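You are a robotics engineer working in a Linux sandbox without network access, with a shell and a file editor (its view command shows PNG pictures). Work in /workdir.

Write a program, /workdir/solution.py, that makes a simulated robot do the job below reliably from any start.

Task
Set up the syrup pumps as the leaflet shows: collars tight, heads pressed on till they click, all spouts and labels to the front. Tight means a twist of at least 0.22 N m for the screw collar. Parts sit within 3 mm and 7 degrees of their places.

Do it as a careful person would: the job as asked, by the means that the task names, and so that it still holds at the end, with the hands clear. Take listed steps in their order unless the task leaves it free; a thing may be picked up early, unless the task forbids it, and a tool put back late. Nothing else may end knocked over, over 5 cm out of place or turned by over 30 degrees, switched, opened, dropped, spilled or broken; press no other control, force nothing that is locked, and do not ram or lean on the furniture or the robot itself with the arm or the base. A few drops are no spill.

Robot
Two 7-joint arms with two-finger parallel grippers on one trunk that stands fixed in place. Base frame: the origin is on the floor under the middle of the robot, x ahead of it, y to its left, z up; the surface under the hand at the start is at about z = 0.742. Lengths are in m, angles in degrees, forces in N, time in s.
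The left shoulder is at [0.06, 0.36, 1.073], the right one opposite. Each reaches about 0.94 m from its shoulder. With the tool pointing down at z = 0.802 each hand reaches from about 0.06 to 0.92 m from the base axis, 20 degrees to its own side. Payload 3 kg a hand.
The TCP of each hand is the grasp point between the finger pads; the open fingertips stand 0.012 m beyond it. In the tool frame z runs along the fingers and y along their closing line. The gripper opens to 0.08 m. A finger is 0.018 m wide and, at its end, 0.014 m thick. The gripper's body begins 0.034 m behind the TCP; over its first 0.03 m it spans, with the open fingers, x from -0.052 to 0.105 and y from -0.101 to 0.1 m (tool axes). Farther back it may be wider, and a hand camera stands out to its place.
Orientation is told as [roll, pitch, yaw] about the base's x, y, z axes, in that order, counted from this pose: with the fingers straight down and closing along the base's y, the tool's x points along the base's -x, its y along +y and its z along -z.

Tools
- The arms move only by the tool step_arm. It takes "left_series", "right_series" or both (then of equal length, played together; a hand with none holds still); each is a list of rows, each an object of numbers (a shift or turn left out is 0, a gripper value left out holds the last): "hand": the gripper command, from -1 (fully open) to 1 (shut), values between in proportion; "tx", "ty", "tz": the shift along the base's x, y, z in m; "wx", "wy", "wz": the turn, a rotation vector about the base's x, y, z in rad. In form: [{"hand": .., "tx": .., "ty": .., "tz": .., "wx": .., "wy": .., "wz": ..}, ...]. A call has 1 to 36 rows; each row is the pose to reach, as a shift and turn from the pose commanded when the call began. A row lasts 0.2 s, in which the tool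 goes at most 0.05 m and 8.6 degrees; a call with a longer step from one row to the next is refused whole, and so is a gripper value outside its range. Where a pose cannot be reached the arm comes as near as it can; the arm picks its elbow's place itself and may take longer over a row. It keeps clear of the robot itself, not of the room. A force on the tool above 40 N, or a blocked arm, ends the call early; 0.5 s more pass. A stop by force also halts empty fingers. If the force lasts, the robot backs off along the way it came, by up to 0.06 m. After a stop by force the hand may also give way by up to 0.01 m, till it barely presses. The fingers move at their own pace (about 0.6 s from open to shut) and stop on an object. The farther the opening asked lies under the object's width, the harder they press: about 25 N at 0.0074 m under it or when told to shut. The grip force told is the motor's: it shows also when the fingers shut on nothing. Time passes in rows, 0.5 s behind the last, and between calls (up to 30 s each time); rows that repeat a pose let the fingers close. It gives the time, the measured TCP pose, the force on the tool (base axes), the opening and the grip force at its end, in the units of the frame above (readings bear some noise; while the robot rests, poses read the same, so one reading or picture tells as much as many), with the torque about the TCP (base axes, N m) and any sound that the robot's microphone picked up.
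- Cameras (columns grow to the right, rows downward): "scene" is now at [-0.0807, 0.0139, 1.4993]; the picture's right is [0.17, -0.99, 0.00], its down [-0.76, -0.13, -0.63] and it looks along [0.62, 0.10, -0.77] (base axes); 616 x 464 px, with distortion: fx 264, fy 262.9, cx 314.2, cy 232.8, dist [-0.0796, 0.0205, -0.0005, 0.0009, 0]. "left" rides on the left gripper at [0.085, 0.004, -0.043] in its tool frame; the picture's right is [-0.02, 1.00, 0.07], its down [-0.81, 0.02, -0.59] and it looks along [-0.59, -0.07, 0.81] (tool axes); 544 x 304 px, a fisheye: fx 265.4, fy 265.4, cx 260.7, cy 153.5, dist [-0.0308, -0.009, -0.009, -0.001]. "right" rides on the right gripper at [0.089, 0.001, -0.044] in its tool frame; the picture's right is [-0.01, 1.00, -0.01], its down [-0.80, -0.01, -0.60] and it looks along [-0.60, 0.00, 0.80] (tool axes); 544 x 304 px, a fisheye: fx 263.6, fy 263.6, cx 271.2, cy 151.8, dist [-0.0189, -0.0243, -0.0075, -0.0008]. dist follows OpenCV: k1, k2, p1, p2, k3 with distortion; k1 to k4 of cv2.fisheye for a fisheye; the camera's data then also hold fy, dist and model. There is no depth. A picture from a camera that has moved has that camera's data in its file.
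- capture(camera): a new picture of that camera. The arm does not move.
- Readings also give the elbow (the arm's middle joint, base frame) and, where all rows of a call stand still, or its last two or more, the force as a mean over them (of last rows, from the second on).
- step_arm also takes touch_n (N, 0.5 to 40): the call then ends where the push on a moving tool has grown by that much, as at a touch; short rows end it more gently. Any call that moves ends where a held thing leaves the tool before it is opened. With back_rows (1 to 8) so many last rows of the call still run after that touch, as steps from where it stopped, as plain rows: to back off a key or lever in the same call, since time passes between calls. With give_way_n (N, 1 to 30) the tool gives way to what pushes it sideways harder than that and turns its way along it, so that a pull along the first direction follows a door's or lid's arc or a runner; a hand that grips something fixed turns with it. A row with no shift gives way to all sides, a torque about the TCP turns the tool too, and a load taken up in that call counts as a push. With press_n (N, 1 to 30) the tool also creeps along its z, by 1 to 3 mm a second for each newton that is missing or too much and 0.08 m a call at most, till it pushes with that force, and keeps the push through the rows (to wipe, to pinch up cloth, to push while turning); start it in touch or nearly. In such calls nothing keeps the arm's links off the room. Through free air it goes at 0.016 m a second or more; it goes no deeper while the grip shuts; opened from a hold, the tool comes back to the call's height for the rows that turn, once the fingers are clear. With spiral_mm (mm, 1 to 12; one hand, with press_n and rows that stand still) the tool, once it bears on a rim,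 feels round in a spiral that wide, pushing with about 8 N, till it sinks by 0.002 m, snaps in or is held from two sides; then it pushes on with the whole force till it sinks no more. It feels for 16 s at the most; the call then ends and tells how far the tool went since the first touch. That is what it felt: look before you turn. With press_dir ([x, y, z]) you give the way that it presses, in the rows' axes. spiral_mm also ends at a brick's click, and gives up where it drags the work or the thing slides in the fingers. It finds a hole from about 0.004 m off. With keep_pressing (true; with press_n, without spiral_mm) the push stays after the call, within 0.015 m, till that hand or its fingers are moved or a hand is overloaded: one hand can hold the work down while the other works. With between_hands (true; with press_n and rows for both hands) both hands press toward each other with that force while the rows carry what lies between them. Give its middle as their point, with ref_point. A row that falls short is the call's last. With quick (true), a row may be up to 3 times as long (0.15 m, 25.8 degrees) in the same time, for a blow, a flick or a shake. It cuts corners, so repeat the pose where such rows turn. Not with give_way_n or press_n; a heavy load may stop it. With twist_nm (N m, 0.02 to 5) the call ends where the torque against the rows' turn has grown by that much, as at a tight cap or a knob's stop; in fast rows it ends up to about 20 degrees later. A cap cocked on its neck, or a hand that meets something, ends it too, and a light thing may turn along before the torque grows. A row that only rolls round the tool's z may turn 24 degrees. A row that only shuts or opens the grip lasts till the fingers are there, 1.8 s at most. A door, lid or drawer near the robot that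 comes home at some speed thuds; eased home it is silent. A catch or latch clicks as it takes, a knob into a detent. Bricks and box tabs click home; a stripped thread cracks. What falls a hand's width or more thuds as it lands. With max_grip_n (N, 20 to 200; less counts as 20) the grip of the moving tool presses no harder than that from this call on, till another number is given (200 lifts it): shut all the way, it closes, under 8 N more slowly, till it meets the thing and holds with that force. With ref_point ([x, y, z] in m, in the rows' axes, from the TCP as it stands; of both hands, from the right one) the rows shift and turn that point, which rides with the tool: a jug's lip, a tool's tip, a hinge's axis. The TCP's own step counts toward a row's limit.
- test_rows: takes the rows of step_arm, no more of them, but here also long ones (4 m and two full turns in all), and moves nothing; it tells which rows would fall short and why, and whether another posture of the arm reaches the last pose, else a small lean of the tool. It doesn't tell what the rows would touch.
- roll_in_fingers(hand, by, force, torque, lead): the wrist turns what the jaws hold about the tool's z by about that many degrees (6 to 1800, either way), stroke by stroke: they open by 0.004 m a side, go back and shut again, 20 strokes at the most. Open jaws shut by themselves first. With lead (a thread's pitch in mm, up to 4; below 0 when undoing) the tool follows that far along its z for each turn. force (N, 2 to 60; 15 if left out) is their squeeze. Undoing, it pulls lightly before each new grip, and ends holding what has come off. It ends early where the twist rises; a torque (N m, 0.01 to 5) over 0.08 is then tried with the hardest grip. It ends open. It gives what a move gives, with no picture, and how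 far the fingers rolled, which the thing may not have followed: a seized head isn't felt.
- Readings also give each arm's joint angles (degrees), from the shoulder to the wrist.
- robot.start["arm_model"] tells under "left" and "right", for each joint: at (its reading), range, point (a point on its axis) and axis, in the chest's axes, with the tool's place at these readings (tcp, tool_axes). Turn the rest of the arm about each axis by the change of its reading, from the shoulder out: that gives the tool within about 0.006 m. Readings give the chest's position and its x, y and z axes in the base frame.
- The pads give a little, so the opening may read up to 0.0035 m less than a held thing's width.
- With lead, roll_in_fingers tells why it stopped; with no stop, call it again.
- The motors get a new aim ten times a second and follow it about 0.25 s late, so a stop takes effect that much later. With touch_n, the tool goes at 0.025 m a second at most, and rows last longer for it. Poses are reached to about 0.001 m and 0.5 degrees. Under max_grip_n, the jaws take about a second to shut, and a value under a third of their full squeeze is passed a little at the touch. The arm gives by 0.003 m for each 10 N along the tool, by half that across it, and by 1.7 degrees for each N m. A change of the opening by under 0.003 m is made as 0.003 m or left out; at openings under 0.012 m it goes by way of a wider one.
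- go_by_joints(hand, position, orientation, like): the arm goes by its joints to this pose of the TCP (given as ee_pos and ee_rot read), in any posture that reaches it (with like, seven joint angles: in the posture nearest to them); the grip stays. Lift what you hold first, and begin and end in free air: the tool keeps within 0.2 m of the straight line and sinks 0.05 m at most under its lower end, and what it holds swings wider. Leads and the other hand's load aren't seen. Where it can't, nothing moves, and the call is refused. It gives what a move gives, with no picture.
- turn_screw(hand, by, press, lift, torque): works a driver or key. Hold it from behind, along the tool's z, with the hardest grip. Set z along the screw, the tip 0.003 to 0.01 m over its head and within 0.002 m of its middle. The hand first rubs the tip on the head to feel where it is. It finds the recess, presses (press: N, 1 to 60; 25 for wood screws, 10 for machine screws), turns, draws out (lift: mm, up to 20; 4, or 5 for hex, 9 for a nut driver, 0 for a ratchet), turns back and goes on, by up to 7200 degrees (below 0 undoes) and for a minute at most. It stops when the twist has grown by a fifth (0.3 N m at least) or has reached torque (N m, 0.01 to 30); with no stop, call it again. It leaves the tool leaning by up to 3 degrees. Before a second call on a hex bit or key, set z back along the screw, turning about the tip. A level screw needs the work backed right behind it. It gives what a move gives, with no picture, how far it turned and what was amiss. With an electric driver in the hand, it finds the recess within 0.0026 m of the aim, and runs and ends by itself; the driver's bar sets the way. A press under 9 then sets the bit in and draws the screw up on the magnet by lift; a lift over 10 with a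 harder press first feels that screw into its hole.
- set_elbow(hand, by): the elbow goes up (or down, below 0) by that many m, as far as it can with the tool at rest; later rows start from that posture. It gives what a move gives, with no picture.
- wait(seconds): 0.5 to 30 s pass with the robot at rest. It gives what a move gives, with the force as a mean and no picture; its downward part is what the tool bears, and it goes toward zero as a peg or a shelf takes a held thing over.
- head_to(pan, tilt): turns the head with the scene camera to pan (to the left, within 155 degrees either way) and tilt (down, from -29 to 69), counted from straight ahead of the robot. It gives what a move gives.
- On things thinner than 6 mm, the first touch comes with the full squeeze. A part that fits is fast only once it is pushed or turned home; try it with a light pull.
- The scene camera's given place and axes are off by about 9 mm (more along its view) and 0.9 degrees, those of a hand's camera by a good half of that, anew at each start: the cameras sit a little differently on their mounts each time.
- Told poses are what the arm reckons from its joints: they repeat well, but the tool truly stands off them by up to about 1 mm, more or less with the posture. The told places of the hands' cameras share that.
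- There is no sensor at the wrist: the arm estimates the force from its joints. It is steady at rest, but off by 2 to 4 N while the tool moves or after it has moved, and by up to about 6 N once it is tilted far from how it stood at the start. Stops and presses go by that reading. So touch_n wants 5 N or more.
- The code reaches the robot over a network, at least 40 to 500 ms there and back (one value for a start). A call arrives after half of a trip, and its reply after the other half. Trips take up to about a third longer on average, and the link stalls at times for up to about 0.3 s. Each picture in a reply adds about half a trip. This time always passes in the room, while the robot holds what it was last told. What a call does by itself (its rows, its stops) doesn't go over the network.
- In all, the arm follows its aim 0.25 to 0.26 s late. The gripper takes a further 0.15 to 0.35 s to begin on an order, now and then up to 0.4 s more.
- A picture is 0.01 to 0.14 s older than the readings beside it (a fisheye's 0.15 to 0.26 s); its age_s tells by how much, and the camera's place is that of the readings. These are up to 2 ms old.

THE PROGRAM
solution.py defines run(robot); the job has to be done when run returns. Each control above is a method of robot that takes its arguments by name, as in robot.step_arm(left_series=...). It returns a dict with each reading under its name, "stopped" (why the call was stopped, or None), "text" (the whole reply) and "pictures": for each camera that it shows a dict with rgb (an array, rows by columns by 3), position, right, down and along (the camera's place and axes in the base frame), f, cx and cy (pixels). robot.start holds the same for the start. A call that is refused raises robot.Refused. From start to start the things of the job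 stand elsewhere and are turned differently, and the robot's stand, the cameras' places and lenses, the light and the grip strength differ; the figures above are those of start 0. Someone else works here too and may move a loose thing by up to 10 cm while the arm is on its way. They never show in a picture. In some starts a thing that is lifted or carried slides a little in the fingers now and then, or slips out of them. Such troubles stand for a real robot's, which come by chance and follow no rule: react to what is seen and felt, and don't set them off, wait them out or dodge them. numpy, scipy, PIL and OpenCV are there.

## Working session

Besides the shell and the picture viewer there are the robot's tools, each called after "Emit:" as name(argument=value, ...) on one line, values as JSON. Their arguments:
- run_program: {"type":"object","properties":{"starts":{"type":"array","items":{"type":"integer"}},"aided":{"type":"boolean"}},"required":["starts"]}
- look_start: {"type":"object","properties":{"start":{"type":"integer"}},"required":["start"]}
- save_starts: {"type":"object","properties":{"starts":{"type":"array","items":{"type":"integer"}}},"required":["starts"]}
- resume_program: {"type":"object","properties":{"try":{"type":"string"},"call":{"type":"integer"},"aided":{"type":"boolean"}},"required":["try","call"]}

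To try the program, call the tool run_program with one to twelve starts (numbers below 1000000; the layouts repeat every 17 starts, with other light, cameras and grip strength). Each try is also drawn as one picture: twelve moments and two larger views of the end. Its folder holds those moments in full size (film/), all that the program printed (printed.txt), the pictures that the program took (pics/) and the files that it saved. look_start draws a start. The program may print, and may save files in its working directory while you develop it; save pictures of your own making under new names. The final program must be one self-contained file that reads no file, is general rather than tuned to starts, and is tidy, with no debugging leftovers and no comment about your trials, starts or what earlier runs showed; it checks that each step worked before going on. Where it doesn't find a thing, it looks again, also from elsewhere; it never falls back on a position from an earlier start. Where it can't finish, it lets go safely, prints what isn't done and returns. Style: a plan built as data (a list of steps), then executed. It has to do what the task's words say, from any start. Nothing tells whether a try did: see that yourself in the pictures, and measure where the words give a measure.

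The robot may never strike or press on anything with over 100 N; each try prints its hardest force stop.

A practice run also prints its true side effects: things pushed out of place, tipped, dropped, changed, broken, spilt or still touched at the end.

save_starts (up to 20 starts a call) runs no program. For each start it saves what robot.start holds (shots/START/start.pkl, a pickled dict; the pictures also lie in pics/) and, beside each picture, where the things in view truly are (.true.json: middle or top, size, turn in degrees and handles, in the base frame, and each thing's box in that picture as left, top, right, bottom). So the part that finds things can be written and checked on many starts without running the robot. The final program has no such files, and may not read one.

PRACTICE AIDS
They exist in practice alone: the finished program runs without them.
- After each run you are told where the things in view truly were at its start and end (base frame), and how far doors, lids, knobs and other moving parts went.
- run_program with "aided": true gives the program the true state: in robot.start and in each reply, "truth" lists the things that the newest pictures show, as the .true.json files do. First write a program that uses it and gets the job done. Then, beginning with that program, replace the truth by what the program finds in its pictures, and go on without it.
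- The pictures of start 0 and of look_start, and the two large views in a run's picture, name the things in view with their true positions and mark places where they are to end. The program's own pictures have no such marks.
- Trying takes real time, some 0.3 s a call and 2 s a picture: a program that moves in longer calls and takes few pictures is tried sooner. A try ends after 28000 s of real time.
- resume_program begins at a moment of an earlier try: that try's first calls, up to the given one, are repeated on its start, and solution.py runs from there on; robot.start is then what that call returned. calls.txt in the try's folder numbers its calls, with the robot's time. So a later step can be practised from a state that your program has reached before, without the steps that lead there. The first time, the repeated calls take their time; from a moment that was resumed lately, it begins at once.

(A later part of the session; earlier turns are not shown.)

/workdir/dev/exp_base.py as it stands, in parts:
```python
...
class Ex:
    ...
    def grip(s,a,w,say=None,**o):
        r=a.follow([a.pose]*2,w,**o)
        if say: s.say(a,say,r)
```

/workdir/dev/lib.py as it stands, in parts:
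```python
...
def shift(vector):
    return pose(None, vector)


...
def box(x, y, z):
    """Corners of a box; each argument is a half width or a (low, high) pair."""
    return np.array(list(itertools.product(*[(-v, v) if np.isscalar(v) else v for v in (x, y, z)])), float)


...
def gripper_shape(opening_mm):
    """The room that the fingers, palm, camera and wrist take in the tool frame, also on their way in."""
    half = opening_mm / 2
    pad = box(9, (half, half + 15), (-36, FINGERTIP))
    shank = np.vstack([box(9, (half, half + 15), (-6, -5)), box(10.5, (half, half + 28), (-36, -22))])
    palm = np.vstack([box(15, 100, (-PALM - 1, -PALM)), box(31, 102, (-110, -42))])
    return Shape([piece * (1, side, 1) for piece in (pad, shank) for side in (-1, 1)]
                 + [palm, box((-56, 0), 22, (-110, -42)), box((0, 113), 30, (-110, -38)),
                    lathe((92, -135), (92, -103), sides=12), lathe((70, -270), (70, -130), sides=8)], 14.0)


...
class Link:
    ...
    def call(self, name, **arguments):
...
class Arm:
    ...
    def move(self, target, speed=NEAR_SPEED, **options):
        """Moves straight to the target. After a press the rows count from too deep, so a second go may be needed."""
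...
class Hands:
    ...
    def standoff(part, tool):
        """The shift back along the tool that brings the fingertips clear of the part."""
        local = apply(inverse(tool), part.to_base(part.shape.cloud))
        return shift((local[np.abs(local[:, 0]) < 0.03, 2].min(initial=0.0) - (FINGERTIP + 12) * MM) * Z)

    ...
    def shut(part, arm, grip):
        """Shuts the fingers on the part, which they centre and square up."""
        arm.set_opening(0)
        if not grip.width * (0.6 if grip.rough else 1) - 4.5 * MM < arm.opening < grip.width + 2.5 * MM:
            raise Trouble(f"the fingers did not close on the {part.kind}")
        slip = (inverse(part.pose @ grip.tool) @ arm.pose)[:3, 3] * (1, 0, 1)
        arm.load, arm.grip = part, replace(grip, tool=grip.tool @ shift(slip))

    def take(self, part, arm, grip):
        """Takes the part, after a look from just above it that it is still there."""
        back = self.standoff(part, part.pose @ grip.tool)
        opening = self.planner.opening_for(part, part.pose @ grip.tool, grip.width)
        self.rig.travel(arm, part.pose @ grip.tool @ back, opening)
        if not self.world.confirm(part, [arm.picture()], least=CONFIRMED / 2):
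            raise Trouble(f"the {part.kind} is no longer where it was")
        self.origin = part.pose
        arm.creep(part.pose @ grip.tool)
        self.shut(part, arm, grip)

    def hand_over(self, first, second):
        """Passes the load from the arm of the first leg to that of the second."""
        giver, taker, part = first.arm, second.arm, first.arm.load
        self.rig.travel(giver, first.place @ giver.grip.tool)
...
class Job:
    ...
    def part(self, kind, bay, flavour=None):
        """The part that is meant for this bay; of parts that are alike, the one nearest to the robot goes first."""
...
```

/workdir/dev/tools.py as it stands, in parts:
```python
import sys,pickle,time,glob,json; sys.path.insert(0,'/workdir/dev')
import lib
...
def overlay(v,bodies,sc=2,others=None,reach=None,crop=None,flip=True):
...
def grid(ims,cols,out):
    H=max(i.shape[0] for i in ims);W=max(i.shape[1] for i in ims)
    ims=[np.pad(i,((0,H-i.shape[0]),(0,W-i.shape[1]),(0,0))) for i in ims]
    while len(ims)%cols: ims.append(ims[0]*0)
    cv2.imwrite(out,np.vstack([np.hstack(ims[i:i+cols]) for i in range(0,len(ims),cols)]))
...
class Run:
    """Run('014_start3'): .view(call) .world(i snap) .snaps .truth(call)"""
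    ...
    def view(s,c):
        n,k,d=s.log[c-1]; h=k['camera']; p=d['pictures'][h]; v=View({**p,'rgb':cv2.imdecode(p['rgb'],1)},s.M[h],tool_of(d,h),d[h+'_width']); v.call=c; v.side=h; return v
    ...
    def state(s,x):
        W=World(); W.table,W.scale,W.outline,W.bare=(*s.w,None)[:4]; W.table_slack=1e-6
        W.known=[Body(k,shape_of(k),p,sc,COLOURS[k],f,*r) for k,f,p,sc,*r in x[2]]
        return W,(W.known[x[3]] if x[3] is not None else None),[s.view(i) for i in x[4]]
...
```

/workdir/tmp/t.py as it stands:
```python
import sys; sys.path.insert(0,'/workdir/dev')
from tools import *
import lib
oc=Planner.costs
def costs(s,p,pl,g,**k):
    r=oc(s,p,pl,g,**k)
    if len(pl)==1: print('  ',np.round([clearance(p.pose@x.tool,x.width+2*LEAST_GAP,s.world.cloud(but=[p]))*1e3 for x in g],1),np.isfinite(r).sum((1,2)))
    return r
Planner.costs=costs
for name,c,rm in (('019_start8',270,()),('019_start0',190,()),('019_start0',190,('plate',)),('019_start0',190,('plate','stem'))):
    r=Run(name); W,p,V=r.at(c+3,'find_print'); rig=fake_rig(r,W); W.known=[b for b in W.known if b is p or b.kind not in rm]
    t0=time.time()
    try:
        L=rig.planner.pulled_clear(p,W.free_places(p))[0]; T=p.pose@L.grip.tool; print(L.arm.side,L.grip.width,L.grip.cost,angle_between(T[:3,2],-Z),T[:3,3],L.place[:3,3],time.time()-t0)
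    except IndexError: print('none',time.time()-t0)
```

```bash
cd /workdir && dev/e <<'E'
sub('10','box((-56, 0), 22, (-110, -42)), box((0, 113), 30, (-110, -38))','box((-53, 0), 22, (-110, -42)), box((0, 109), 30, (-110, -38))')
sub('70','''        back = self.standoff(part, part.pose @ grip.tool)
''','''        back = self.standoff(part, part.pose @ grip.tool) @ shift(-0.02 * grip.rough * Z)
''')
sub('70','''        self.shut(part, arm, grip)

''','''        self.shut(part, arm, grip)
        if grip.rough:
            arm.move(arm.pose @ back)

''')
E
python3 tmp/t.py | cut -c1-150
```

```text
   [ 2.8  2.5  3.5 -0.4 -2.4 -3.6 -4.7 -5.3 -5.2 -5.3 -6.8 -8.3] [0 3]
right 0.04036068588979595 1.6035686673198806 16.12175335580371 [ 0.64908954 -0.27359102  0.76395567] [ 0.4859958  -0.06704705  0.75278795] 11.78194260
   [  2.4   2.1   1.7   1.7  -3.6  -4.7  -6.2  -7.6  -8.3  -9.  -10.2 -10.8] [4 0]
none 12.525251865386963
   [  2.4   2.1   1.7   1.7  -0.1  -4.3  -5.7  -6.7  -7.3  -8.2 -10.3 -13.4] [4 0]
none 12.801393032073975
   [  2.4   2.1   1.7   1.7  -0.1  -3.2  -5.7  -6.7  -7.3  -8.2  -8.2 -10.8] [4 0]
none 11.580571413040161
```

Emit:
run_program(starts=[0,1,2,4,6,7,8,9], aided=true)

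```text
start 0: the program ran to its end; ended at 2901 s after 1234 calls; force stops 0; side effects: none; picture: runs/020_start0/film.png
truly, at the start (base frame, m): drip trough middle [0.466, 0.083, 0.751], turned -119.0 degrees; maple plate middle [0.507, -0.333, 0.766], turned 76.0 degrees; maple bottle middle [0.527, 0.37, 0.801], turned -88.0 degrees; pump stem middle [0.644, -0.171, 0.826], turned 5.0 degrees; berry plate middle [0.526, -0.257, 0.766], turned -104.0 degrees; berry bottle middle [0.514, 0.239, 0.801], turned -85.0 degrees; pump stem middle [0.627, -0.227, 0.826], turned -154.0 degrees; honey plate middle [0.546, -0.181, 0.766], turned -104.0 degrees; honey bottle middle [0.623, 0.523, 0.801], turned -78.0 degrees; pump stem middle [0.61, -0.283, 0.826], turned 8.0 degrees; screw collar middle [0.458, -0.074, 0.752], turned -87.0 degrees; pump head middle [0.688, 0.386, 0.767], turned -88.0 degrees; screw collar middle [0.399, -0.149, 0.752], turned -126.0 degrees; pump head middle [0.673, 0.308, 0.767], turned -94.0 degrees; screw collar middle [0.433, -0.249, 0.752], turned 97.0 degrees; pump head middle [0.718, 0.191, 0.755], turned 97.0 degrees
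truly, at the end (base frame, m): drip trough middle [0.557, 0.042, 0.758], turned -99.0 degrees; maple plate middle [0.612, 0.118, 0.767], turned -99.0 degrees; maple bottle middle [0.662, 0.109, 0.808], turned -99.0 degrees; pump stem middle [0.636, -0.057, 0.836], turned 15.0 degrees; berry plate middle [0.598, 0.035, 0.767], turned -99.0 degrees; berry bottle middle [0.649, 0.026, 0.808], turned -99.0 degrees; pump stem middle [0.649, 0.026, 0.836], turned 65.0 degrees; honey plate middle [0.584, -0.049, 0.767], turned -99.0 degrees; honey bottle middle [0.636, -0.056, 0.808], turned -99.0 degrees; pump stem middle [0.661, 0.109, 0.836], turned 16.0 degrees; screw collar middle [0.636, -0.056, 0.865], turned -174.0 degrees; pump head middle [0.617, 0.032, 0.916], turned -99.0 degrees; screw collar middle [0.662, 0.109, 0.865], turned 140.0 degrees; pump head middle [0.63, 0.114, 0.916], turned -99.0 degrees; screw collar middle [0.649, 0.026, 0.865], turned -40.0 degrees; pump head middle [0.605, -0.052, 0.916], turned -99.0 degrees
All steps are done.

start 1: the program ran to its end; ended at 7043 s after 3040 calls; force stops 0; side effects: none; picture: runs/020_start1/film.png
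truly, at the start (base frame, m): drip trough middle [0.554, 0.156, 0.754], turned 100.0 degrees; maple plate middle [0.64, -0.046, 0.768], turned 83.0 degrees; maple bottle middle [0.569, 0.35, 0.802], turned -22.0 degrees; pump stem middle [0.89, -0.058, 0.826], turned -59.0 degrees; berry plate middle [0.631, -0.114, 0.768], turned 83.0 degrees; berry bottle middle [0.656, 0.63, 0.802], turned 116.0 degrees; pump stem middle [0.865, -0.108, 0.826], turned -149.0 degrees; honey plate middle [0.622, -0.187, 0.768], turned 81.0 degrees; honey bottle middle [0.533, 0.597, 0.802], turned 30.0 degrees; pump stem middle [0.84, -0.159, 0.826], turned 2.0 degrees; screw collar middle [0.565, -0.014, 0.755], turned -90.0 degrees; pump head middle [0.7, 0.538, 0.77], turned -112.0 degrees; screw collar middle [0.55, -0.085, 0.755], turned -101.0 degrees; pump head middle [0.665, 0.476, 0.77], turned -114.0 degrees; screw collar middle [0.563, -0.146, 0.755], turned -79.0 degrees; pump head middle [0.799, 0.324, 0.757], turned 31.0 degrees
truly, at the end (base frame, m): drip trough middle [0.647, 0.181, 0.76], turned 93.0 degrees; maple plate middle [0.684, 0.264, 0.769], turned -87.0 degrees; maple bottle middle [0.733, 0.266, 0.808], turned -87.0 degrees; pump stem middle [0.741, 0.105, 0.836], turned -68.0 degrees; berry plate middle [0.687, 0.183, 0.769], turned -87.0 degrees; berry bottle middle [0.737, 0.185, 0.808], turned -87.0 degrees; pump stem middle [0.737, 0.185, 0.836], turned -90.0 degrees; honey plate middle [0.692, 0.102, 0.769], turned -87.0 degrees; honey bottle middle [0.741, 0.104, 0.808], turned -89.0 degrees; pump stem middle [0.621, -0.349, 0.756], turned 174.0 degrees; screw collar middle [0.565, -0.014, 0.755], turned -90.0 degrees; pump head middle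 [0.707, 0.184, 0.913], turned -88.0 degrees; screw collar middle [0.737, 0.185, 0.864], turned -70.0 degrees; pump head middle [0.658, 0.477, 0.764], turned -109.0 degrees; screw collar middle [0.741, 0.104, 0.864], turned 179.0 degrees; pump head middle [0.799, 0.324, 0.757], turned 31.0 degrees
Not done: seat the stem (bay 1); seat the collar (bay 1); tighten the collar (bay 1); seat the head (bay 1); press the head (bay 1); seat the head (ba

start 2: the program ran to its end; ended at 10802 s after 4694 calls; force stops 0; side effects: ts collar2 was dropped, not set down; picture: runs/020_start2/film.png
truly, at the start (base frame, m): drip trough middle [0.429, 0.032, 0.756], turned 100.0 degrees; maple plate middle [0.555, -0.253, 0.771], turned 101.0 degrees; maple bottle middle [0.338, 0.355, 0.808], turned -158.0 degrees; pump stem middle [0.778, -0.068, 0.833], turned -157.0 degrees; berry plate middle [0.568, -0.322, 0.771], turned -79.0 degrees; berry bottle middle [0.415, 0.232, 0.808], turned 152.0 degrees; pump stem middle [0.76, -0.126, 0.833], turned 141.0 degrees; honey plate middle [0.54, -0.174, 0.771], turned -79.0 degrees; honey bottle middle [0.347, 0.174, 0.808], turned -64.0 degrees; pump stem middle [0.742, -0.183, 0.833], turned -118.0 degrees; screw collar middle [0.453, -0.117, 0.757], turned -179.0 degrees; pump head middle [0.568, 0.465, 0.76], turned -127.0 degrees; screw collar middle [0.408, -0.2, 0.757], turned -125.0 degrees; pump head middle [0.628, 0.368, 0.771], turned 63.0 degrees; screw collar middle [0.429, -0.391, 0.757], turned 106.0 degrees; pump head middle [0.54, 0.309, 0.771], turned -119.0 degrees
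truly, at the end (base frame, m): drip trough middle [0.494, 0.054, 0.763], turned 98.0 degrees; maple bottle middle [0.485, 0.107, 0.8], turned 8.0 degrees; pump stem middle [0.441, -0.117, 0.84], turned -136.0 degrees; berry plate middle [0.61, -0.15, 0.749], turned 76.0 degrees; berry bottle middle [0.589, 0.066, 0.815], turned -82.0 degrees; pump stem middle [0.59, 0.067, 0.844], turned 170.0 degrees; honey plate middle [0.548, -0.027, 0.772], turned -82.0 degrees; honey bottle middle [0.445, -0.117, 0.811], turned -91.0 degrees; pump stem middle [0.492, 0.07, 0.792], turned 26.0 degrees; screw collar middle [0.437, -0.117, 0.88], turned -168.0 degrees; pump head middle [0.568, 0.465, 0.76], turned -127.0 degrees; screw collar middle [0.498, 0.041, 0.788], turned 26.0 degrees; pump head middle [0.628, 0.368, 0.771], turned 63.0 degrees; screw collar middle [0.589, 0.066, 0.874], turned 10.0 degrees; pump head middle [0.556, 0.065, 0.926], turned -87.0 degrees
Not done: seat the collar (bay 1); tighten the collar (bay 1); seat the collar (bay 3); tighten the collar (bay 3); seat the head (bay 1); press the h

start 4: the program ran to its end; ended at 2383 s after 1009 calls; force stops 0; side effects: none; picture: runs/020_start4/film.png
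truly, at the start (base frame, m): drip trough middle [0.529, 0.153, 0.741], turned -110.0 degrees; maple plate middle [0.477, -0.338, 0.756], turned -112.0 degrees; maple bottle middle [0.434, 0.267, 0.792], turned 75.0 degrees; pump stem middle [0.674, -0.385, 0.817], turned 173.0 degrees; berry plate middle [0.417, -0.486, 0.756], turned -112.0 degrees; berry bottle middle [0.628, 0.36, 0.792], turned -16.0 degrees; pump stem middle [0.632, -0.426, 0.817], turned -154.0 degrees; honey plate middle [0.447, -0.412, 0.756], turned 68.0 degrees; honey bottle middle [0.678, -0.051, 0.792], turned -140.0 degrees; pump stem middle [0.59, -0.468, 0.817], turned 157.0 degrees; screw collar middle [0.374, -0.226, 0.742], turned 51.0 degrees; pump head middle [0.743, 0.248, 0.748], turned 127.0 degrees; screw collar middle [0.324, -0.319, 0.742], turned -76.0 degrees; pump head middle [0.666, 0.189, 0.757], turned -104.0 degrees; screw collar middle [0.294, -0.428, 0.742], turned 179.0 degrees; pump head middle [0.631, 0.126, 0.757], turned -109.0 degrees
truly, at the end (base frame, m): drip trough middle [0.475, -0.101, 0.748], turned -100.0 degrees; maple plate middle [0.531, -0.025, 0.757], turned -100.0 degrees; maple bottle middle [0.583, -0.033, 0.799], turned -99.0 degrees; pump stem middle [0.555, -0.202, 0.828], turned -153.0 degrees; berry plate middle [0.517, -0.108, 0.757], turned -100.0 degrees; berry bottle middle [0.568, -0.116, 0.799], turned -100.0 degrees; pump stem middle [0.569, -0.116, 0.828], turned -128.0 degrees; honey plate middle [0.503, -0.192, 0.757], turned -99.0 degrees; honey bottle middle [0.554, -0.202, 0.799], turned -100.0 degrees; pump stem middle [0.583, -0.033, 0.828], turned -168.0 degrees; screw collar middle [0.554, -0.202, 0.857], turned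 -64.0 degrees; pump head middle [0.523, -0.197, 0.909], turned -99.0 degrees; screw collar middle [0.568, -0.116, 0.857], turned 160.0 degrees; pump head middle [0.537, -0.11, 0.908], turned -100.0 degrees; screw collar middle [0.583, -0.033, 0.857], turned 1.0 degrees; pump head middle [0.552, -0.028, 0.909], turned -100.0 degrees
All steps are done.

start 6: the program ran to its end; ended at 2976 s after 1307 calls; force stops 0; side effects: none; picture: runs/020_start6/film.png
truly, at the start (base frame, m): drip trough middle [0.403, 0.048, 0.749], turned -95.0 degrees; maple plate middle [0.44, -0.394, 0.762], turned 91.0 degrees; maple bottle middle [0.513, 0.22, 0.795], turned 96.0 degrees; pump stem middle [0.59, -0.214, 0.818], turned 34.0 degrees; berry plate middle [0.439, -0.25, 0.762], turned 89.0 degrees; berry bottle middle [0.591, 0.344, 0.795], turned 67.0 degrees; pump stem middle [0.582, -0.267, 0.818], turned -126.0 degrees; honey plate middle [0.439, -0.322, 0.762], turned 91.0 degrees; honey bottle middle [0.409, 0.217, 0.795], turned 25.0 degrees; pump stem middle [0.575, -0.321, 0.818], turned -161.0 degrees; screw collar middle [0.365, -0.103, 0.75], turned -126.0 degrees; pump head middle [0.704, 0.407, 0.752], turned -176.0 degrees; screw collar middle [0.365, -0.219, 0.75], turned 29.0 degrees; pump head middle [0.717, 0.299, 0.763], turned 82.0 degrees; screw collar middle [0.351, -0.349, 0.75], turned -124.0 degrees; pump head middle [0.632, 0.169, 0.752], turned -115.0 degrees
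truly, at the end (base frame, m): drip trough middle [0.499, 0.024, 0.755], turned -100.0 degrees; maple plate middle [0.55, 0.094, 0.763], turned -99.0 degrees; maple bottle middle [0.596, 0.085, 0.801], turned -100.0 degrees; pump stem middle [0.571, -0.067, 0.827], turned 36.0 degrees; berry plate middle [0.536, 0.017, 0.763], turned -99.0 degrees; berry bottle middle [0.583, 0.01, 0.801], turned -99.0 degrees; pump stem middle [0.584, 0.01, 0.827], turned -126.0 degrees; honey plate middle [0.524, -0.059, 0.763], turned -100.0 degrees; honey bottle middle [0.57, -0.066, 0.801], turned -100.0 degrees; pump stem middle [0.595, 0.085, 0.827], turned -174.0 degrees; screw collar middle [0.583, 0.01, 0.854], turned -98.0 degrees; pump head middle [0.555, 0.015, 0.9], turned -99.0 degrees; screw collar middle [0.57, -0.066, 0.854], turned 50.0 degrees; pump head middle [0.542, -0.062, 0.9], turned -100.0 degrees; screw collar middle [0.596, 0.085, 0.854], turned 76.0 degrees; pump head middle [0.566, 0.09, 0.901], turned -99.0 degrees
All steps are done.

start 7: the program ran to its end; ended at 2392 s after 1061 calls; force stops 0; side effects: none; picture: runs/020_start7/film.png
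truly, at the start (base frame, m): drip trough middle [0.508, -0.015, 0.744], turned -107.0 degrees; maple plate middle [0.582, -0.485, 0.757], turned 107.0 degrees; maple bottle middle [0.773, 0.386, 0.79], turned -158.0 degrees; pump stem middle [0.817, -0.285, 0.812], turned 146.0 degrees; berry plate middle [0.541, -0.348, 0.757], turned 107.0 degrees; berry bottle middle [0.644, 0.105, 0.79], turned 54.0 degrees; pump stem middle [0.783, -0.327, 0.812], turned -55.0 degrees; honey plate middle [0.562, -0.417, 0.757], turned 107.0 degrees; honey bottle middle [0.623, 0.2, 0.79], turned -43.0 degrees; pump stem middle [0.749, -0.368, 0.812], turned 136.0 degrees; screw collar middle [0.492, -0.186, 0.745], turned -87.0 degrees; pump head middle [0.848, 0.208, 0.747], turned 63.0 degrees; screw collar middle [0.453, -0.303, 0.745], turned -144.0 degrees; pump head middle [0.793, 0.125, 0.759], turned -115.0 degrees; screw collar middle [0.395, -0.421, 0.745], turned 50.0 degrees; pump head middle [0.736, 0.075, 0.76], turned -82.0 degrees
truly, at the end (base frame, m): drip trough middle [0.616, -0.09, 0.749], turned -103.0 degrees; maple plate middle [0.67, -0.025, 0.758], turned -103.0 degrees; maple bottle middle [0.716, -0.034, 0.795], turned -103.0 degrees; pump stem middle [0.682, -0.183, 0.821], turned 150.0 degrees; berry plate middle [0.653, -0.099, 0.758], turned -103.0 degrees; berry bottle middle [0.699, -0.109, 0.795], turned -103.0 degrees; pump stem middle [0.699, -0.109, 0.821], turned -32.0 degrees; honey plate middle [0.636, -0.174, 0.758], turned -103.0 degrees; honey bottle middle [0.682, -0.183, 0.795], turned -103.0 degrees; pump stem middle [0.716, -0.034, 0.821], turned 169.0 degrees; screw collar middle [0.682, -0.183, 0.848], turned -123.0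 degrees; pump head middle [0.654, -0.177, 0.894], turned -103.0 degrees; screw collar middle [0.699, -0.109, 0.848], turned -91.0 degrees; pump head middle [0.67, -0.102, 0.894], turned -103.0 degrees; screw collar middle [0.716, -0.034, 0.848], turned 149.0 degrees; pump head middle [0.688, -0.028, 0.894], turned -102.0 degrees
All steps are done.

start 8: the program ran to its end; ended at 4173 s after 2015 calls; force stops 1, the hardest at 42 N; side effects: none; picture: runs/020_start8/film.png
truly, at the start (base frame, m): drip trough middle [0.465, 0.091, 0.757], turned 80.0 degrees; maple plate middle [0.57, -0.237, 0.771], turned 98.0 degrees; maple bottle middle [0.515, 0.264, 0.805], turned 30.0 degrees; pump stem middle [0.74, -0.258, 0.827], turned -114.0 degrees; berry plate middle [0.581, -0.31, 0.771], turned -81.0 degrees; berry bottle middle [0.551, 0.461, 0.805], turned 97.0 degrees; pump stem middle [0.71, -0.305, 0.827], turned 148.0 degrees; honey plate middle [0.591, -0.384, 0.771], turned 98.0 degrees; honey bottle middle [0.595, 0.346, 0.805], turned -103.0 degrees; pump stem middle [0.681, -0.352, 0.827], turned -141.0 degrees; screw collar middle [0.48, -0.125, 0.758], turned -49.0 degrees; pump head middle [0.749, 0.425, 0.761], turned 99.0 degrees; screw collar middle [0.492, -0.247, 0.758], turned -47.0 degrees; pump head middle [0.671, 0.316, 0.761], turned -162.0 degrees; screw collar middle [0.478, -0.349, 0.758], turned -39.0 degrees; pump head middle [0.69, 0.157, 0.761], turned 37.0 degrees
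truly, at the end (base frame, m): drip trough middle [0.572, 0.014, 0.763], turned 86.0 degrees; maple plate middle [0.616, 0.088, 0.772], turned -95.0 degrees; maple bottle middle [0.664, 0.085, 0.81], turned -94.0 degrees; pump stem middle [0.653, -0.072, 0.837], turned -87.0 degrees; berry plate middle [0.611, 0.011, 0.772], turned -93.0 degrees; berry bottle middle [0.659, 0.006, 0.81], turned -94.0 degrees; pump stem middle [0.84, 0.004, 0.76], turned 135.0 degrees; honey plate middle [0.605, -0.068, 0.772], turned -94.0 degrees; honey bottle middle [0.654, -0.072, 0.81], turned -94.0 degrees; pump stem middle [0.664, 0.085, 0.837], turned -124.0 degrees; screw collar middle [0.654, -0.072, 0.865], turned -69.0 degrees; pump head middle [0.749, 0.425, 0.761], turned 99.0 degrees; screw collar middle [0.492, -0.247, 0.758], turned -47.0 degrees; pump head middle [0.634, 0.087, 0.912], turned -94.0 degrees; screw collar middle [0.664, 0.085, 0.865], turned -123.0 degrees; pump head middle [0.624, -0.07, 0.912], turned -94.0 degrees
Not done: seat the stem (bay 2); seat the collar (bay 2); tighten the collar (bay 2); seat the head (bay 2); press the head (bay 2); check the berry b

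start 9: the program ran to its end; ended at 2496 s after 1031 calls; force stops 0; side effects: none; picture: runs/020_start9/film.png
truly, at the start (base frame, m): drip trough middle [0.379, 0.037, 0.744], turned -94.0 degrees; maple plate middle [0.596, -0.214, 0.758], turned -112.0 degrees; maple bottle middle [0.315, 0.352, 0.792], turned -84.0 degrees; pump stem middle [0.791, -0.09, 0.816], turned 114.0 degrees; berry plate middle [0.625, -0.144, 0.758], turned 68.0 degrees; berry bottle middle [0.35, 0.213, 0.792], turned -27.0 degrees; pump stem middle [0.768, -0.141, 0.816], turned 33.0 degrees; honey plate middle [0.567, -0.284, 0.758], turned -112.0 degrees; honey bottle middle [0.45, 0.363, 0.792], turned 106.0 degrees; pump stem middle [0.744, -0.193, 0.816], turned 152.0 degrees; screw collar middle [0.395, -0.129, 0.745], turned -125.0 degrees; pump head middle [0.537, 0.514, 0.747], turned 69.0 degrees; screw collar middle [0.394, -0.225, 0.745], turned 21.0 degrees; pump head middle [0.598, 0.396, 0.759], turned 130.0 degrees; screw collar middle [0.469, -0.373, 0.745], turned -103.0 degrees; pump head middle [0.565, 0.327, 0.753], turned -90.0 degrees
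truly, at the end (base frame, m): drip trough middle [0.463, 0.057, 0.75], turned -79.0 degrees; maple plate middle [0.486, 0.143, 0.759], turned -79.0 degrees; maple bottle middle [0.534, 0.153, 0.798], turned -79.0 degrees; pump stem middle [0.567, -0.005, 0.826], turned 143.0 degrees; berry plate middle [0.502, 0.065, 0.759], turned -79.0 degrees; berry bottle middle [0.55, 0.074, 0.798], turned -79.0 degrees; pump stem middle [0.55, 0.074, 0.826], turned 60.0 degrees; honey plate middle [0.517, -0.014, 0.759], turned -78.0 degrees; honey bottle middle [0.566, -0.005, 0.798], turned -79.0 degrees; pump stem middle [0.534, 0.153, 0.826], turned -180.0 degrees; screw collar middle [0.55, 0.074, 0.854], turned 166.0 degrees; pump head middle [0.504, 0.147, 0.903], turned -79.0 degrees; screw collar middle [0.534, 0.153, 0.854], turned 26.0 degrees; pump head middle [0.537, -0.011, 0.903], turned -79.0 degrees; screw collar middle [0.566, -0.005, 0.854], turned -106.0 degrees; pump head middle [0.52, 0.067, 0.903], turned -78.0 degrees
All steps are done.
```

```bash
cd /workdir; for s in 0 4 6 7 9 1 8; do echo "== $s"; grep '##' runs/020_start$s/log.txt | cut -c1-130 | sed 's/## //; s/the //g'; done; grep -h wind_up runs/020_start*/log.txt | cut -c1-100 | head -40
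```

```text
== 0
[222] seat honey plate (bay 3): plate has slipped out of fingers
[340] seat honey bottle (bay 3): bottle has slipped out of fingers
[468] seat stem (bay 2): right arm did not arrive: it fell short
[1234] All steps are done.
== 4
[108] seat maple plate (bay 1): plate has slid too far in fingers
[444] seat collar (bay 1): collar is no longer where it was
[1009] All steps are done.
== 6
[88] seat maple plate (bay 1): plate is not to be seen in fingers
[133] seat maple plate (bay 1): plate is not to be seen in fingers
[176] seat maple plate (bay 1): plate is not to be seen in fingers
[234] seat maple plate (bay 1): plate is not to be seen in fingers
[271] seat maple plate (bay 1): plate is not to be seen in fingers
[404] seat berry plate (bay 2): plate is no longer where it was
[453] seat honey plate (bay 3): plate is no longer where it was
[1077] seat head (bay 1): head is not to be seen in fingers
[1120] seat head (bay 1): head is not to be seen in fingers
[1307] All steps are done.
== 7
[1061] All steps are done.
== 9
[85] seat maple plate (bay 1): plate has slipped out of fingers
[385] seat collar (bay 1): collar has slipped out of fingers
[419] seat collar (bay 1): collar is no longer where it was
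[843] seat head (bay 1): head is not to be seen in fingers
[1031] All steps are done.
== 1
[269] seat stem (bay 1): stem is not to be seen in fingers
[317] seat stem (bay 1): stem is not to be seen in fingers
[365] seat stem (bay 1): stem is not to be seen in fingers
[411] seat stem (bay 1): right arm did not arrive: it fell short
[456] seat stem (bay 1): stem is not to be seen in fingers
[504] seat stem (bay 1): stem is not to be seen in fingers
[549] seat stem (bay 1): right arm did not arrive: it fell short
[595] seat stem (bay 1): stem is not to be seen in fingers
[643] seat stem (bay 1): stem is not to be seen in fingers
[691] seat stem (bay 1): stem is not to be seen in fingers
[740] seat stem (bay 1): stem is not to be seen in fingers
[785] seat stem (bay 1): right arm did not arrive: it fell short
[828] seat stem (bay 1): right arm did not arrive: it fell short
[875] seat stem (bay 1): stem is not to be seen in fingers
[905] seat stem (bay 2): stem is not to be seen in fingers
[951] seat stem (bay 2): stem is not to be seen in fingers
[1072] seat stem (bay 1): right arm did not arrive: it fell short
[1792] seat head (bay 2): head is not to be seen in fingers
[2009] seat head (bay 3): head is not to be found
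[2136] seat head (bay 3): head is not to be found
[2265] seat head (bay 3): head is not to be found
[2393] seat head (bay 3): head is not to be found
[2902] seat head (bay 3): head is not to be found
[3029] seat head (bay 3): head is not to be found
[3035] Not done: seat stem (bay 1); seat collar (bay 1); tighten collar (bay 1); seat head (bay 1); press h
== 8
[347] seat stem (bay 2): stem has slipped out of fingers
[469] seat stem (bay 2): left arm did not arrive: stopped in row 4 (left hand): arm was blocked; commanded pose
[512] seat stem (bay 2): left arm did not arrive: stopped in row 4 (left hand): arm was blocked (hand on something 
[555] seat stem (bay 2): left arm did not arrive: stopped in row 5 (left hand): arm was blocked; commanded pose
[599] seat stem (bay 2): left arm did not arrive: stopped in row 4 (left hand): arm was blocked; commanded pose
[635] seat stem (bay 2): left arm did not arrive: stopped in row 3 (left hand): arm was blocked; commanded pose
[677] seat stem (bay 2): left arm did not arrive: stopped in row 4 (left hand): arm was blocked; commanded pose
[722] seat stem (bay 2): fingers did not close on stem
[873] seat stem (bay 2): stem is not to be found
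[1008] seat stem (bay 2): stem is not to be found
[1170] seat stem (bay 2): stem is not to be found
[1304] seat stem (bay 2): stem is not to be found
[1448] seat collar (bay 3): collar is no longer where it was
[1867] seat stem (bay 2): stem is not to be found
[2009] seat stem (bay 2): stem is not to be found
[2015] Not done: seat stem (bay 2); seat collar (bay 2); tighten collar (bay 2); seat head (bay 2); press h
[719]    wind_up 0.40: 0.06 0.22 0.38 0.21 0.17 0.20 0.20 0.35 0.34 0.25 0.20 -0.16
[811]    wind_up 0.30: -0.04 0.30 0.31 0.06
[915]    wind_up 0.34: 0.05 0.31 0.26 0.40 0.36 0.21 0.30 0.37 0.37 0.35 0.41 0.04
[1070]    wind_up 0.34: 0.01 0.05 0.22 0.04 0.15 0.23 0.30 0.24 0.08 0.23 0.19 -0.15
[1561]    wind_up 0.23: 0.18 0.17 0.20 0.29 0.31 0.30 0.23 0.21 0.28 0.34 0.35 0.04
[1625]    wind_up 0.32: -0.07 0.22 0.22 0.04 0.35 0.34 0.12
[1720]    wind_up 0.28: -0.06 0.29 0.32 0.13
[1768]    wind_up 0.34: -0.05 0.23 0.33 0.41 0.11
[886]    wind_up 0.36: 0.01 0.38 0.26 0.32 0.32 0.25 0.28 0.37 -0.01 0.06 0.05 -0.08
[630]    wind_up 0.36: 0.08 0.15 0.11 0.13 0.32 0.31 0.32 0.40 0.44 0.40 0.39 0.04
[736]    wind_up 0.34: -0.09 0.19 0.29 0.27 -0.03
[831]    wind_up 0.38: -0.08 0.35 0.28 -0.05
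[820]    wind_up 0.35: 0.18 0.23 0.22 0.26 0.52 0.48 0.49 0.42 0.52 0.51 0.57 0.20
[929]    wind_up 0.37: 0.00 0.13 0.30 0.43 -0.03
[1052]    wind_up 0.37: -0.02 0.11 0.01 0.26 0.37 0.35 -0.01
[492]    wind_up 0.33: -0.04 0.35 0.43 0.15
[647]    wind_up 0.24: 0.19 0.18 0.42 0.42 0.32 0.35 0.16 0.34 0.43 0.34 0.43 0.17
[703]    wind_up 0.29: 0.06 0.44 0.30 0.37 0.43 0.16
[859]    wind_up 0.37: 0.09 0.19 0.39 0.44 0.40 0.27 0.43 0.25 0.50 0.32 0.31 0.02
[1429]    wind_up 0.37: 0.16 0.34 0.24 0.40 0.22 0.48 0.53 0.11
[1569]    wind_up 0.41: 0.05 0.44 0.49 0.06
[604]    wind_up 0.43: 0.02 0.21 0.23 0.33 0.31 0.35 0.25 -0.06 0.26 0.37 0.37 -0.13
[706]    wind_up 0.35: -0.06 0.32 0.25 -0.07
[806]    wind_up 0.39: 0.03 0.38 0.51 0.09
```

```bash
cd /workdir && grep -l crack runs/020*/log.txt; cat > dev/L <<'E'
#!/bin/bash
# dev/L run from to : log lines
awk -v a=$2 -v b=$3 '{n=substr($1,2)+0; if(n>=a&&n<=b) print}' /workdir/runs/*$1/log.txt | sed 's/   */ /g; s/the //g' | cut -c1-${4:-150}
E
chmod +x dev/L; cat > dev/v.py <<'E'
"""v.py run:call[:tag] ... -> tmp/a.png : pictures at these calls with the part of the latest snap (green) and the truth's centre (red)"""
import sys; sys.path.insert(0,'/workdir/dev')
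from tools import *
ims=[]; R={}; sc=1.5; crop=None; cols=2
for a in sys.argv[1:]:
    if a[0]=='-': sc,w,h,cols=map(float,a[1:].split(',')); crop=(int(w),int(h)) if w else None; cols=int(cols); continue
    n,cs=a.split(':'); r=R.get(n) or R.setdefault(n,Run(n))
    for c in map(int,cs.split(',')):
        c=max(x for x in r.caps if x<=c); sn=[x for x in r.snaps if c in x[4]] or [x for x in r.snaps if x[0]<=c and x[3] is not None][-1:]
        W,p,_=r.state(sn[0]); im=overlay(r.view(c),[p],sc,W.known,crop=crop); cv2.putText(im,f'{n[-7:]}:{c}',(4,14),0,.5,(0,255,255)); ims.append(im)
grid(ims,cols,'/workdir/tmp/a.png')
E
dev/L 020_start1 240 320; dev/L 020_start1 395 412; python3 dev/v.py -1,0,0,3 020_start1:269,317,1792 020_start6:88,133,1077,1120 020_start9:843 020_start4:108
```

```text
[240] measure_load True 0.52 0.41 0.33 max 0.52 moved 0.7 0.0 err 0.3 0.2 0.9 yaw -0 tilt 0/0
[242] step_arm left [0.7416 0.1036 0.8359] F [0.8, 0.4, 0.4] stopped in row 16 touch
[242] lowered [ 0.6 -0.7 1.2]
[250] confirm True 0.45 0.46 0.44 moved 0.8 0.1 err 0.9 0.1 -0.1 yaw -0 tilt 0/0
[250] find_print 0.96 0.5 0.5 0.5 moved 0.0 0.0 err 0.9 0.1 -0.1 yaw -0 tilt 0/0
[250] STEP seat stem (bay 1) t 593 cpu 91
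[257] confirm True 0.56 0.56 0.56 moved 0.3 0.0 err -0.6 0.0 -0.0 yaw -0 tilt 0/0
[257] legs [('right', 14, 0, 'lean', 45, [0.733, 0.266, 0.761])] True from [ 0.839 -0.159 0.826]
[262] confirm True 0.31 0.36 0.43 moved 0.1 0.0 err -0.7 -0.1 -0.0 yaw 0 tilt 0/0
[269] measure_load False 0.21 0.24 0.07 max 0.24 moved 0.0 0.0 err 0.5 -0.2 0.1 yaw 0 tilt 0/0
[269] ## seat stem (bay 1): stem is not to be seen in fingers
[275] measure_load True 0.24 0.23 0.09 max 0.24 moved 2.8 1.1 err -1.0 -1.4 0.1 yaw 0 tilt 1/0
[278] lowered [ 1.2 -0.4 0. ]
[280] recovered
[292] remeasure True 0.34 0.41 moved 0.7 1.7 err 0.8 0.9 -0.1 yaw -2 tilt 0/0
[304] remeasure True 0.49 0.5 moved 1.0 3.1 err -0.1 0.6 0.0 yaw -0 tilt 0/0
[304] legs [('right', 14, 0, 'lean', 60, [0.734, 0.267, 0.761])] True from [ 0.84 -0.158 0.826]
[309] confirm True 0.29 0.31 0.33 moved 0.1 0.0 err -0.2 0.5 0.0 yaw -0 tilt 0/0
[317] measure_load False 0.21 0.21 0.05 max 0.21 moved 0.0 0.0 err -0.5 -0.2 -0.1 yaw 0 tilt 0/0
[317] ## seat stem (bay 1): stem is not to be seen in fingers
[401] remeasure True 0.49 0.52 moved 1.3 2.2 err -0.6 0.7 0.6 yaw 0 tilt 0/0
[401] legs [('right', 14, 0, 'lean', 60, [0.734, 0.267, 0.761])] True from [ 0.839 -0.158 0.827]
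[406] confirm True 0.6 0.6 0.69 moved 0.3 0.0 err -0.5 0.5 0.6 yaw -0 tilt 0/0
[409] REFUSED right [0.73 0.27 1.05] go_by_joints was refused: it found no way there; nothing moved
[411] ## seat stem (bay 1): right arm did not arrive: it fell short
```

View /workdir/tmp/a.png

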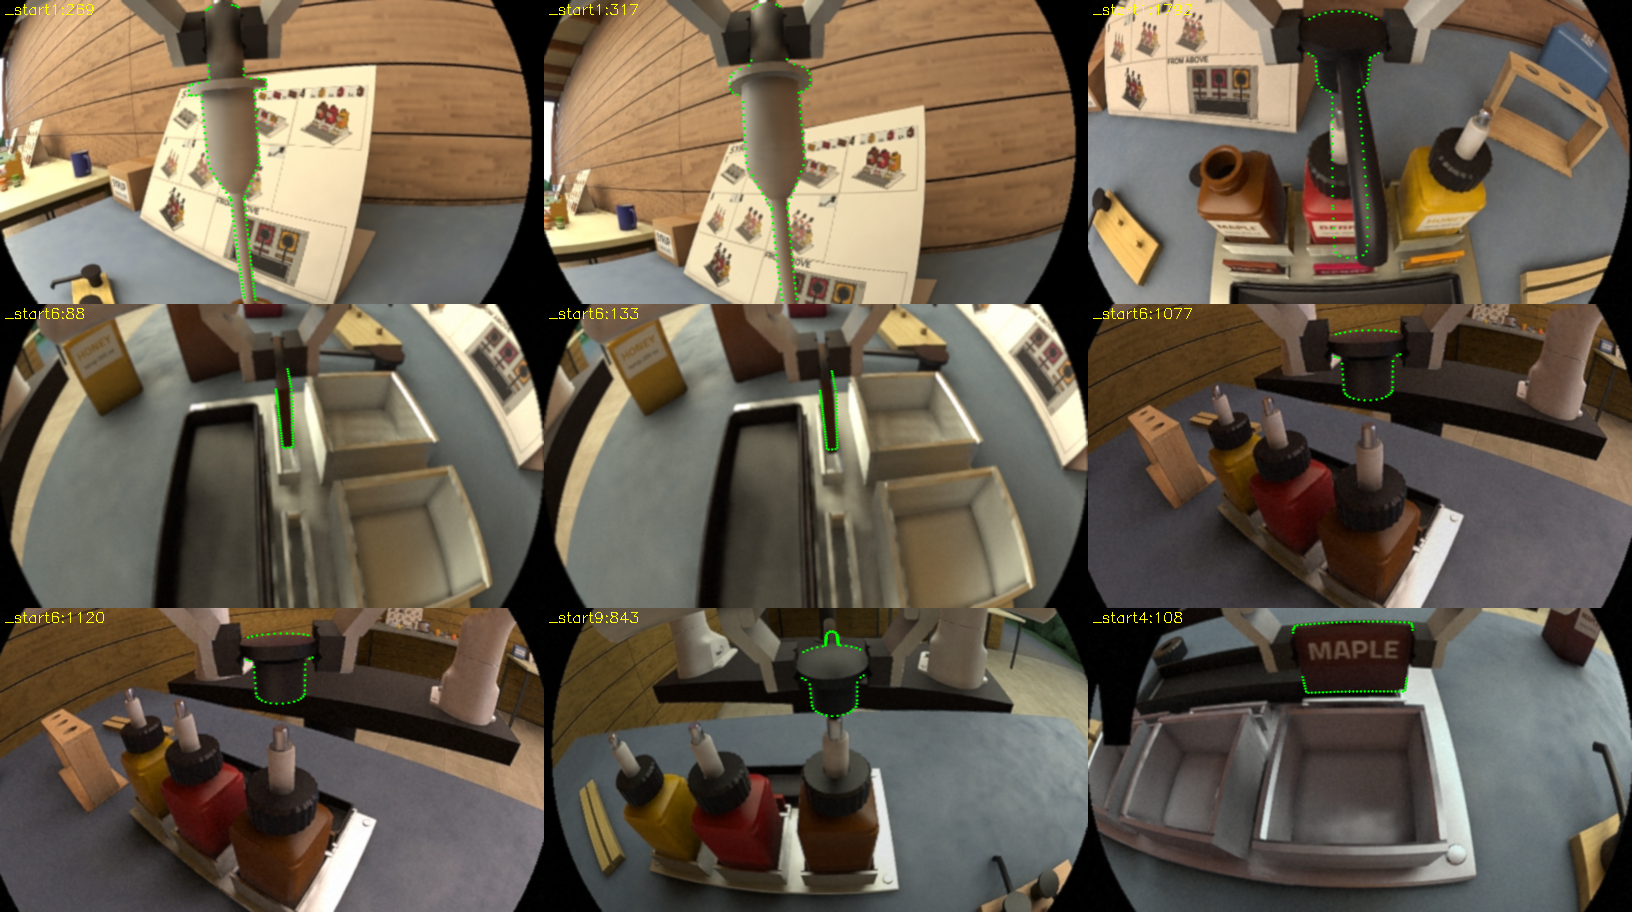

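```bash
cd /workdir && grep '##\|STEP' runs/020_start2/log.txt | cut -c1-110 | sed 's/## //; s/the //g' | awk '{k=$0; sub(/^[^ ]* /,"",k); if(k!=p) print; p=k}' | head -40; dev/L 020_start2 60 215 130
```

```text
[48] STEP seat trough (bay 2) t 137 cpu 76
[72] STEP seat maple plate (bay 1) t 191 cpu 79
[106] STEP seat berry plate (bay 2) t 282 cpu 83
[128] seat berry plate (bay 2): plate is not to be seen in fingers
[171] STEP seat honey plate (bay 3) t 431 cpu 90
[251] STEP seat maple bottle (bay 1) t 610 cpu 97
[273] seat maple bottle (bay 1): bottle is not to be seen in fingers
[312] STEP seat berry bottle (bay 2) t 757 cpu 103
[349] STEP seat honey bottle (bay 3) t 842 cpu 107
[377] STEP seat stem (bay 1) t 903 cpu 110
[403] STEP seat stem (bay 2) t 958 cpu 112
[429] STEP seat stem (bay 3) t 1016 cpu 115
[454] STEP seat collar (bay 1) t 1066 cpu 118
[474] seat collar (bay 1): collar is not to be seen in fingers
[613] seat collar (bay 1): stem is not to be found
[732] STEP seat collar (bay 2) t 1629 cpu 198
[764] STEP tighten collar (bay 2) t 1716 cpu 202
[896] STEP seat collar (bay 3) t 2018 cpu 205
[946] seat collar (bay 3): collar does not go into its seat
[1075] seat collar (bay 3): stem is not to be found
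[1196] STEP seat collar (bay 1) t 2692 cpu 295
[1311] seat collar (bay 1): stem is not to be found
[1431] STEP seat collar (bay 3) t 3118 cpu 354
[1549] seat collar (bay 3): stem is not to be found
[1669] STEP seat head (bay 2) t 3558 cpu 419
[1698] STEP press head (bay 2) t 3623 cpu 423
[1698] STEP check trough (bay 2) t 3623 cpu 423
[1710] STEP check maple plate (bay 1) t 3648 cpu 425
[1726] check maple plate (bay 1): left arm did not arrive: stopped in row 13 (left hand): force
[2005] STEP check berry plate (bay 2) t 4477 cpu 556
[2153] check berry plate (bay 2): plate is no longer where it was
[2480] STEP check honey plate (bay 3) t 5727 cpu 811
[2492] STEP check maple plate (bay 1) t 5748 cpu 812
[2512] check maple plate (bay 1): left arm did not arrive: stopped in row 13 (left hand): force
[2644] check maple plate (bay 1): right arm did not arrive: stopped in row 14 (right hand): for
[2673] check maple plate (bay 1): right arm did not arrive: stopped in row 9 (right hand): forc
[2700] check maple plate (bay 1): right arm did not arrive: stopped in row 10 (right hand): for
[2725] check maple plate (bay 1): left arm did not arrive: stopped in row 12 (left hand): force
[2816] STEP check berry plate (bay 2) t 6585 cpu 932
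[3326] STEP check berry bottle (bay 2) t 7796 cpu 1135
[62] measure_load True 0.48 0.48 0.15 max 0.48 moved 0.2 0.2 err -0.8 -0.9 0.1 yaw -0 tilt 0/0
[64] step_arm left [0.4704 0.0506 0.7738] F [1.3, 1.4, 1.0] stopped in row 8 touch
[64] lowered [ 0.4 -0.1 0.6]
[72] confirm True 0.38 0.39 0.38 moved 0.5 0.2 err 0.8 -1.1 -0.7 yaw -0 tilt 0/0
[72] STEP seat maple plate (bay 1) t 191 cpu 79
[78] confirm True 0.42 0.42 0.45 moved 0.3 0.3 err 0.8 -0.6 -0.0 yaw 179 tilt 0/0
[83] find_print 0.06 0.95 0.3 0.3 moved 0.0 180.0 err 0.8 -0.6 -0.0 yaw -1 tilt 0/0
[83] legs [('right', 5, 2, 'lean', 0, [0.526, 0.146, 0.753])] True from [ 0.556 -0.254 0.771]
[90] confirm True 0.31 0.37 0.52 moved 0.3 0.1 err 0.5 -0.5 -0.0 yaw -1 tilt 0/0
[96] measure_load True 0.23 0.24 0.25 max 0.25 moved 0.2 0.0 err 0.3 0.9 0.0 yaw -0 tilt 0/0
[97] step_arm right [0.5261 0.1461 0.8056] F [-0.3, -1.3, 2.1] stopped in row 7 touch
[98] step_arm right [0.5252 0.1454 0.7937] F [1.7, 0.3, 0.6] right tool went since first touch: [-0.0009, -0.001, -0.0001] | stopp
[98] lowered [-1. -0.4 0.2]
[106] confirm True 0.49 0.38 0.53 moved 0.6 0.0 err 0.8 -0.0 -0.3 yaw -0 tilt 0/0
[106] find_print 0.92 0.5 0.3 0.3 moved 0.0 0.0 err 0.8 -0.0 -0.3 yaw -0 tilt 0/0
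[106] STEP seat berry plate (bay 2) t 282 cpu 83
[111] confirm True 0.29 0.37 0.38 moved 0.3 0.4 err 0.9 -0.8 -0.0 yaw -0 tilt 0/0
[113] find_print 0.94 0.5 0.3 0.3 moved 0.0 0.0 err 0.9 -0.8 -0.0 yaw -0 tilt 0/0
[113] legs [('right', 53, 0, 'lean', 0, [0.538, 0.06, 0.753])] True from [ 0.569 -0.323 0.771]
[117] confirm True 0.67 0.69 0.79 moved 0.5 0.0 err 0.9 -0.2 -0.0 yaw -0 tilt 0/0
[123] measure_load True 0.6 0.61 0.51 max 0.68 moved 3.6 8.2 err 0.8 0.6 2.8 yaw -1 tilt 8/0
[125] step_arm right [0.5356 0.0614 0.7955] F [0.1, -0.2, 1.8] stopped in row 6 touch
[126] step_arm right [0.5337 0.0604 0.7862] F [0.1, -0.1, -0.6] right tool went since first touch: [-0.0019, -0.001, -0.0093] | st
[128] measure_load False 0.18 0.2 0.07 max 0.2 moved 0.0 0.0 err 0.2 0.3 2.0 yaw -0 tilt 0/8
[128] ## seat berry plate (bay 2): plate is not to be seen in fingers
[133] measure_load True 0.7 0.71 0.65 max 0.71 moved 0.7 0.9 err 1.5 -0.1 2.2 yaw -0 tilt 1/8
[135] step_arm right [ 0.5671 -0.3222 0.7922] F [1.1, 0.7, 0.6] stopped in row 6 touch
[136] step_arm right [ 0.5631 -0.323 0.7818] F [1.9, -0.1, 1.8] right tool went since first touch: [-0.004, -0.0006, -0.0103] | st
[136] lowered [-4.1 -0.5 2.7]
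[138] recovered
[149] remeasure True 0.46 0.51 moved 1.8 0.6 err 0.8 -0.6 2.6 yaw -0 tilt 1/0
[151] find_print 0.93 0.3 0.3 0.3 moved 0.0 0.0 err 0.8 -0.6 2.6 yaw -0 tilt 1/0
[151] legs [('right', 53, 0, 'lean', 0, [0.538, 0.06, 0.753])] True from [ 0.567 -0.323 0.774]
[155] confirm True 0.27 0.59 0.77 moved 0.6 0.0 err 0.3 -0.3 2.6 yaw -0 tilt 1/0
[161] measure_load True 0.62 0.6 0.67 max 0.67 moved 1.0 1.1 err -0.1 0.3 2.3 yaw 0 tilt 1/0
[163] step_arm right [0.5375 0.0608 0.7852] F [-0.3, -1.6, 0.5] stopped in row 10 touch
[163] lowered [-1.6 0.8 2.8]
[171] confirm True 0.42 0.53 0.5 moved 1.0 0.0 err 0.5 -0.3 -0.3 yaw -0 tilt 0/0
[171] find_print 0.92 0.5 0.3 0.3 moved 0.0 0.0 err 0.5 -0.3 -0.3 yaw -0 tilt 0/0
[171] STEP seat honey plate (bay 3) t 431 cpu 90
[175] confirm True 0.33 0.43 0.47 moved 1.1 0.2 err 1.9 0.6 -0.0 yaw 1 tilt 0/0
[177] find_print 0.95 0.5 0.3 0.3 moved 0.0 0.0 err 1.9 0.6 -0.0 yaw 1 tilt 0/0
[177] legs [('left', 53, 0, 'lean', 0, [0.55, -0.026, 0.753])] True from [ 0.54 -0.174 0.771]
[183] confirm True 0.6 0.59 0.72 moved 0.4 0.0 err 1.9 0.2 -0.0 yaw 1 tilt 0/0
[189] measure_load True 0.67 0.68 0.54 max 0.72 moved 0.6 0.3 err 1.5 -0.2 -0.4 yaw -0 tilt 0/0
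[191] step_arm left [ 0.5504 -0.0265 0.7827] F [1.6, -1.7, 0.1] stopped in row 10 touch
[191] lowered [ 0.6 -0.4 1. ]
[199] confirm True 0.36 0.39 0.72 moved 0.9 0.1 err 1.7 -0.2 -0.3 yaw -0 tilt 0/0
[203] find_print 0.5 0.93 0.3 0.3 moved 0.0 180.0 err 1.7 -0.2 -0.3 yaw 180 tilt 0/0
[203] legs [('left', 53, 0, 'lean', 0, [0.55, -0.026, 0.753])] True from [ 0.55 -0.027 0.772]
[209] confirm True 0.61 0.59 0.72 moved 0.3 0.0 err 1.9 0.1 -0.3 yaw 180 tilt 0/0
[215] measure_load True 0.22 0.61 0.59 max 0.61 moved 4.0 4.4 err -0.1 -0.0 1.0 yaw 180 tilt 5/0
```

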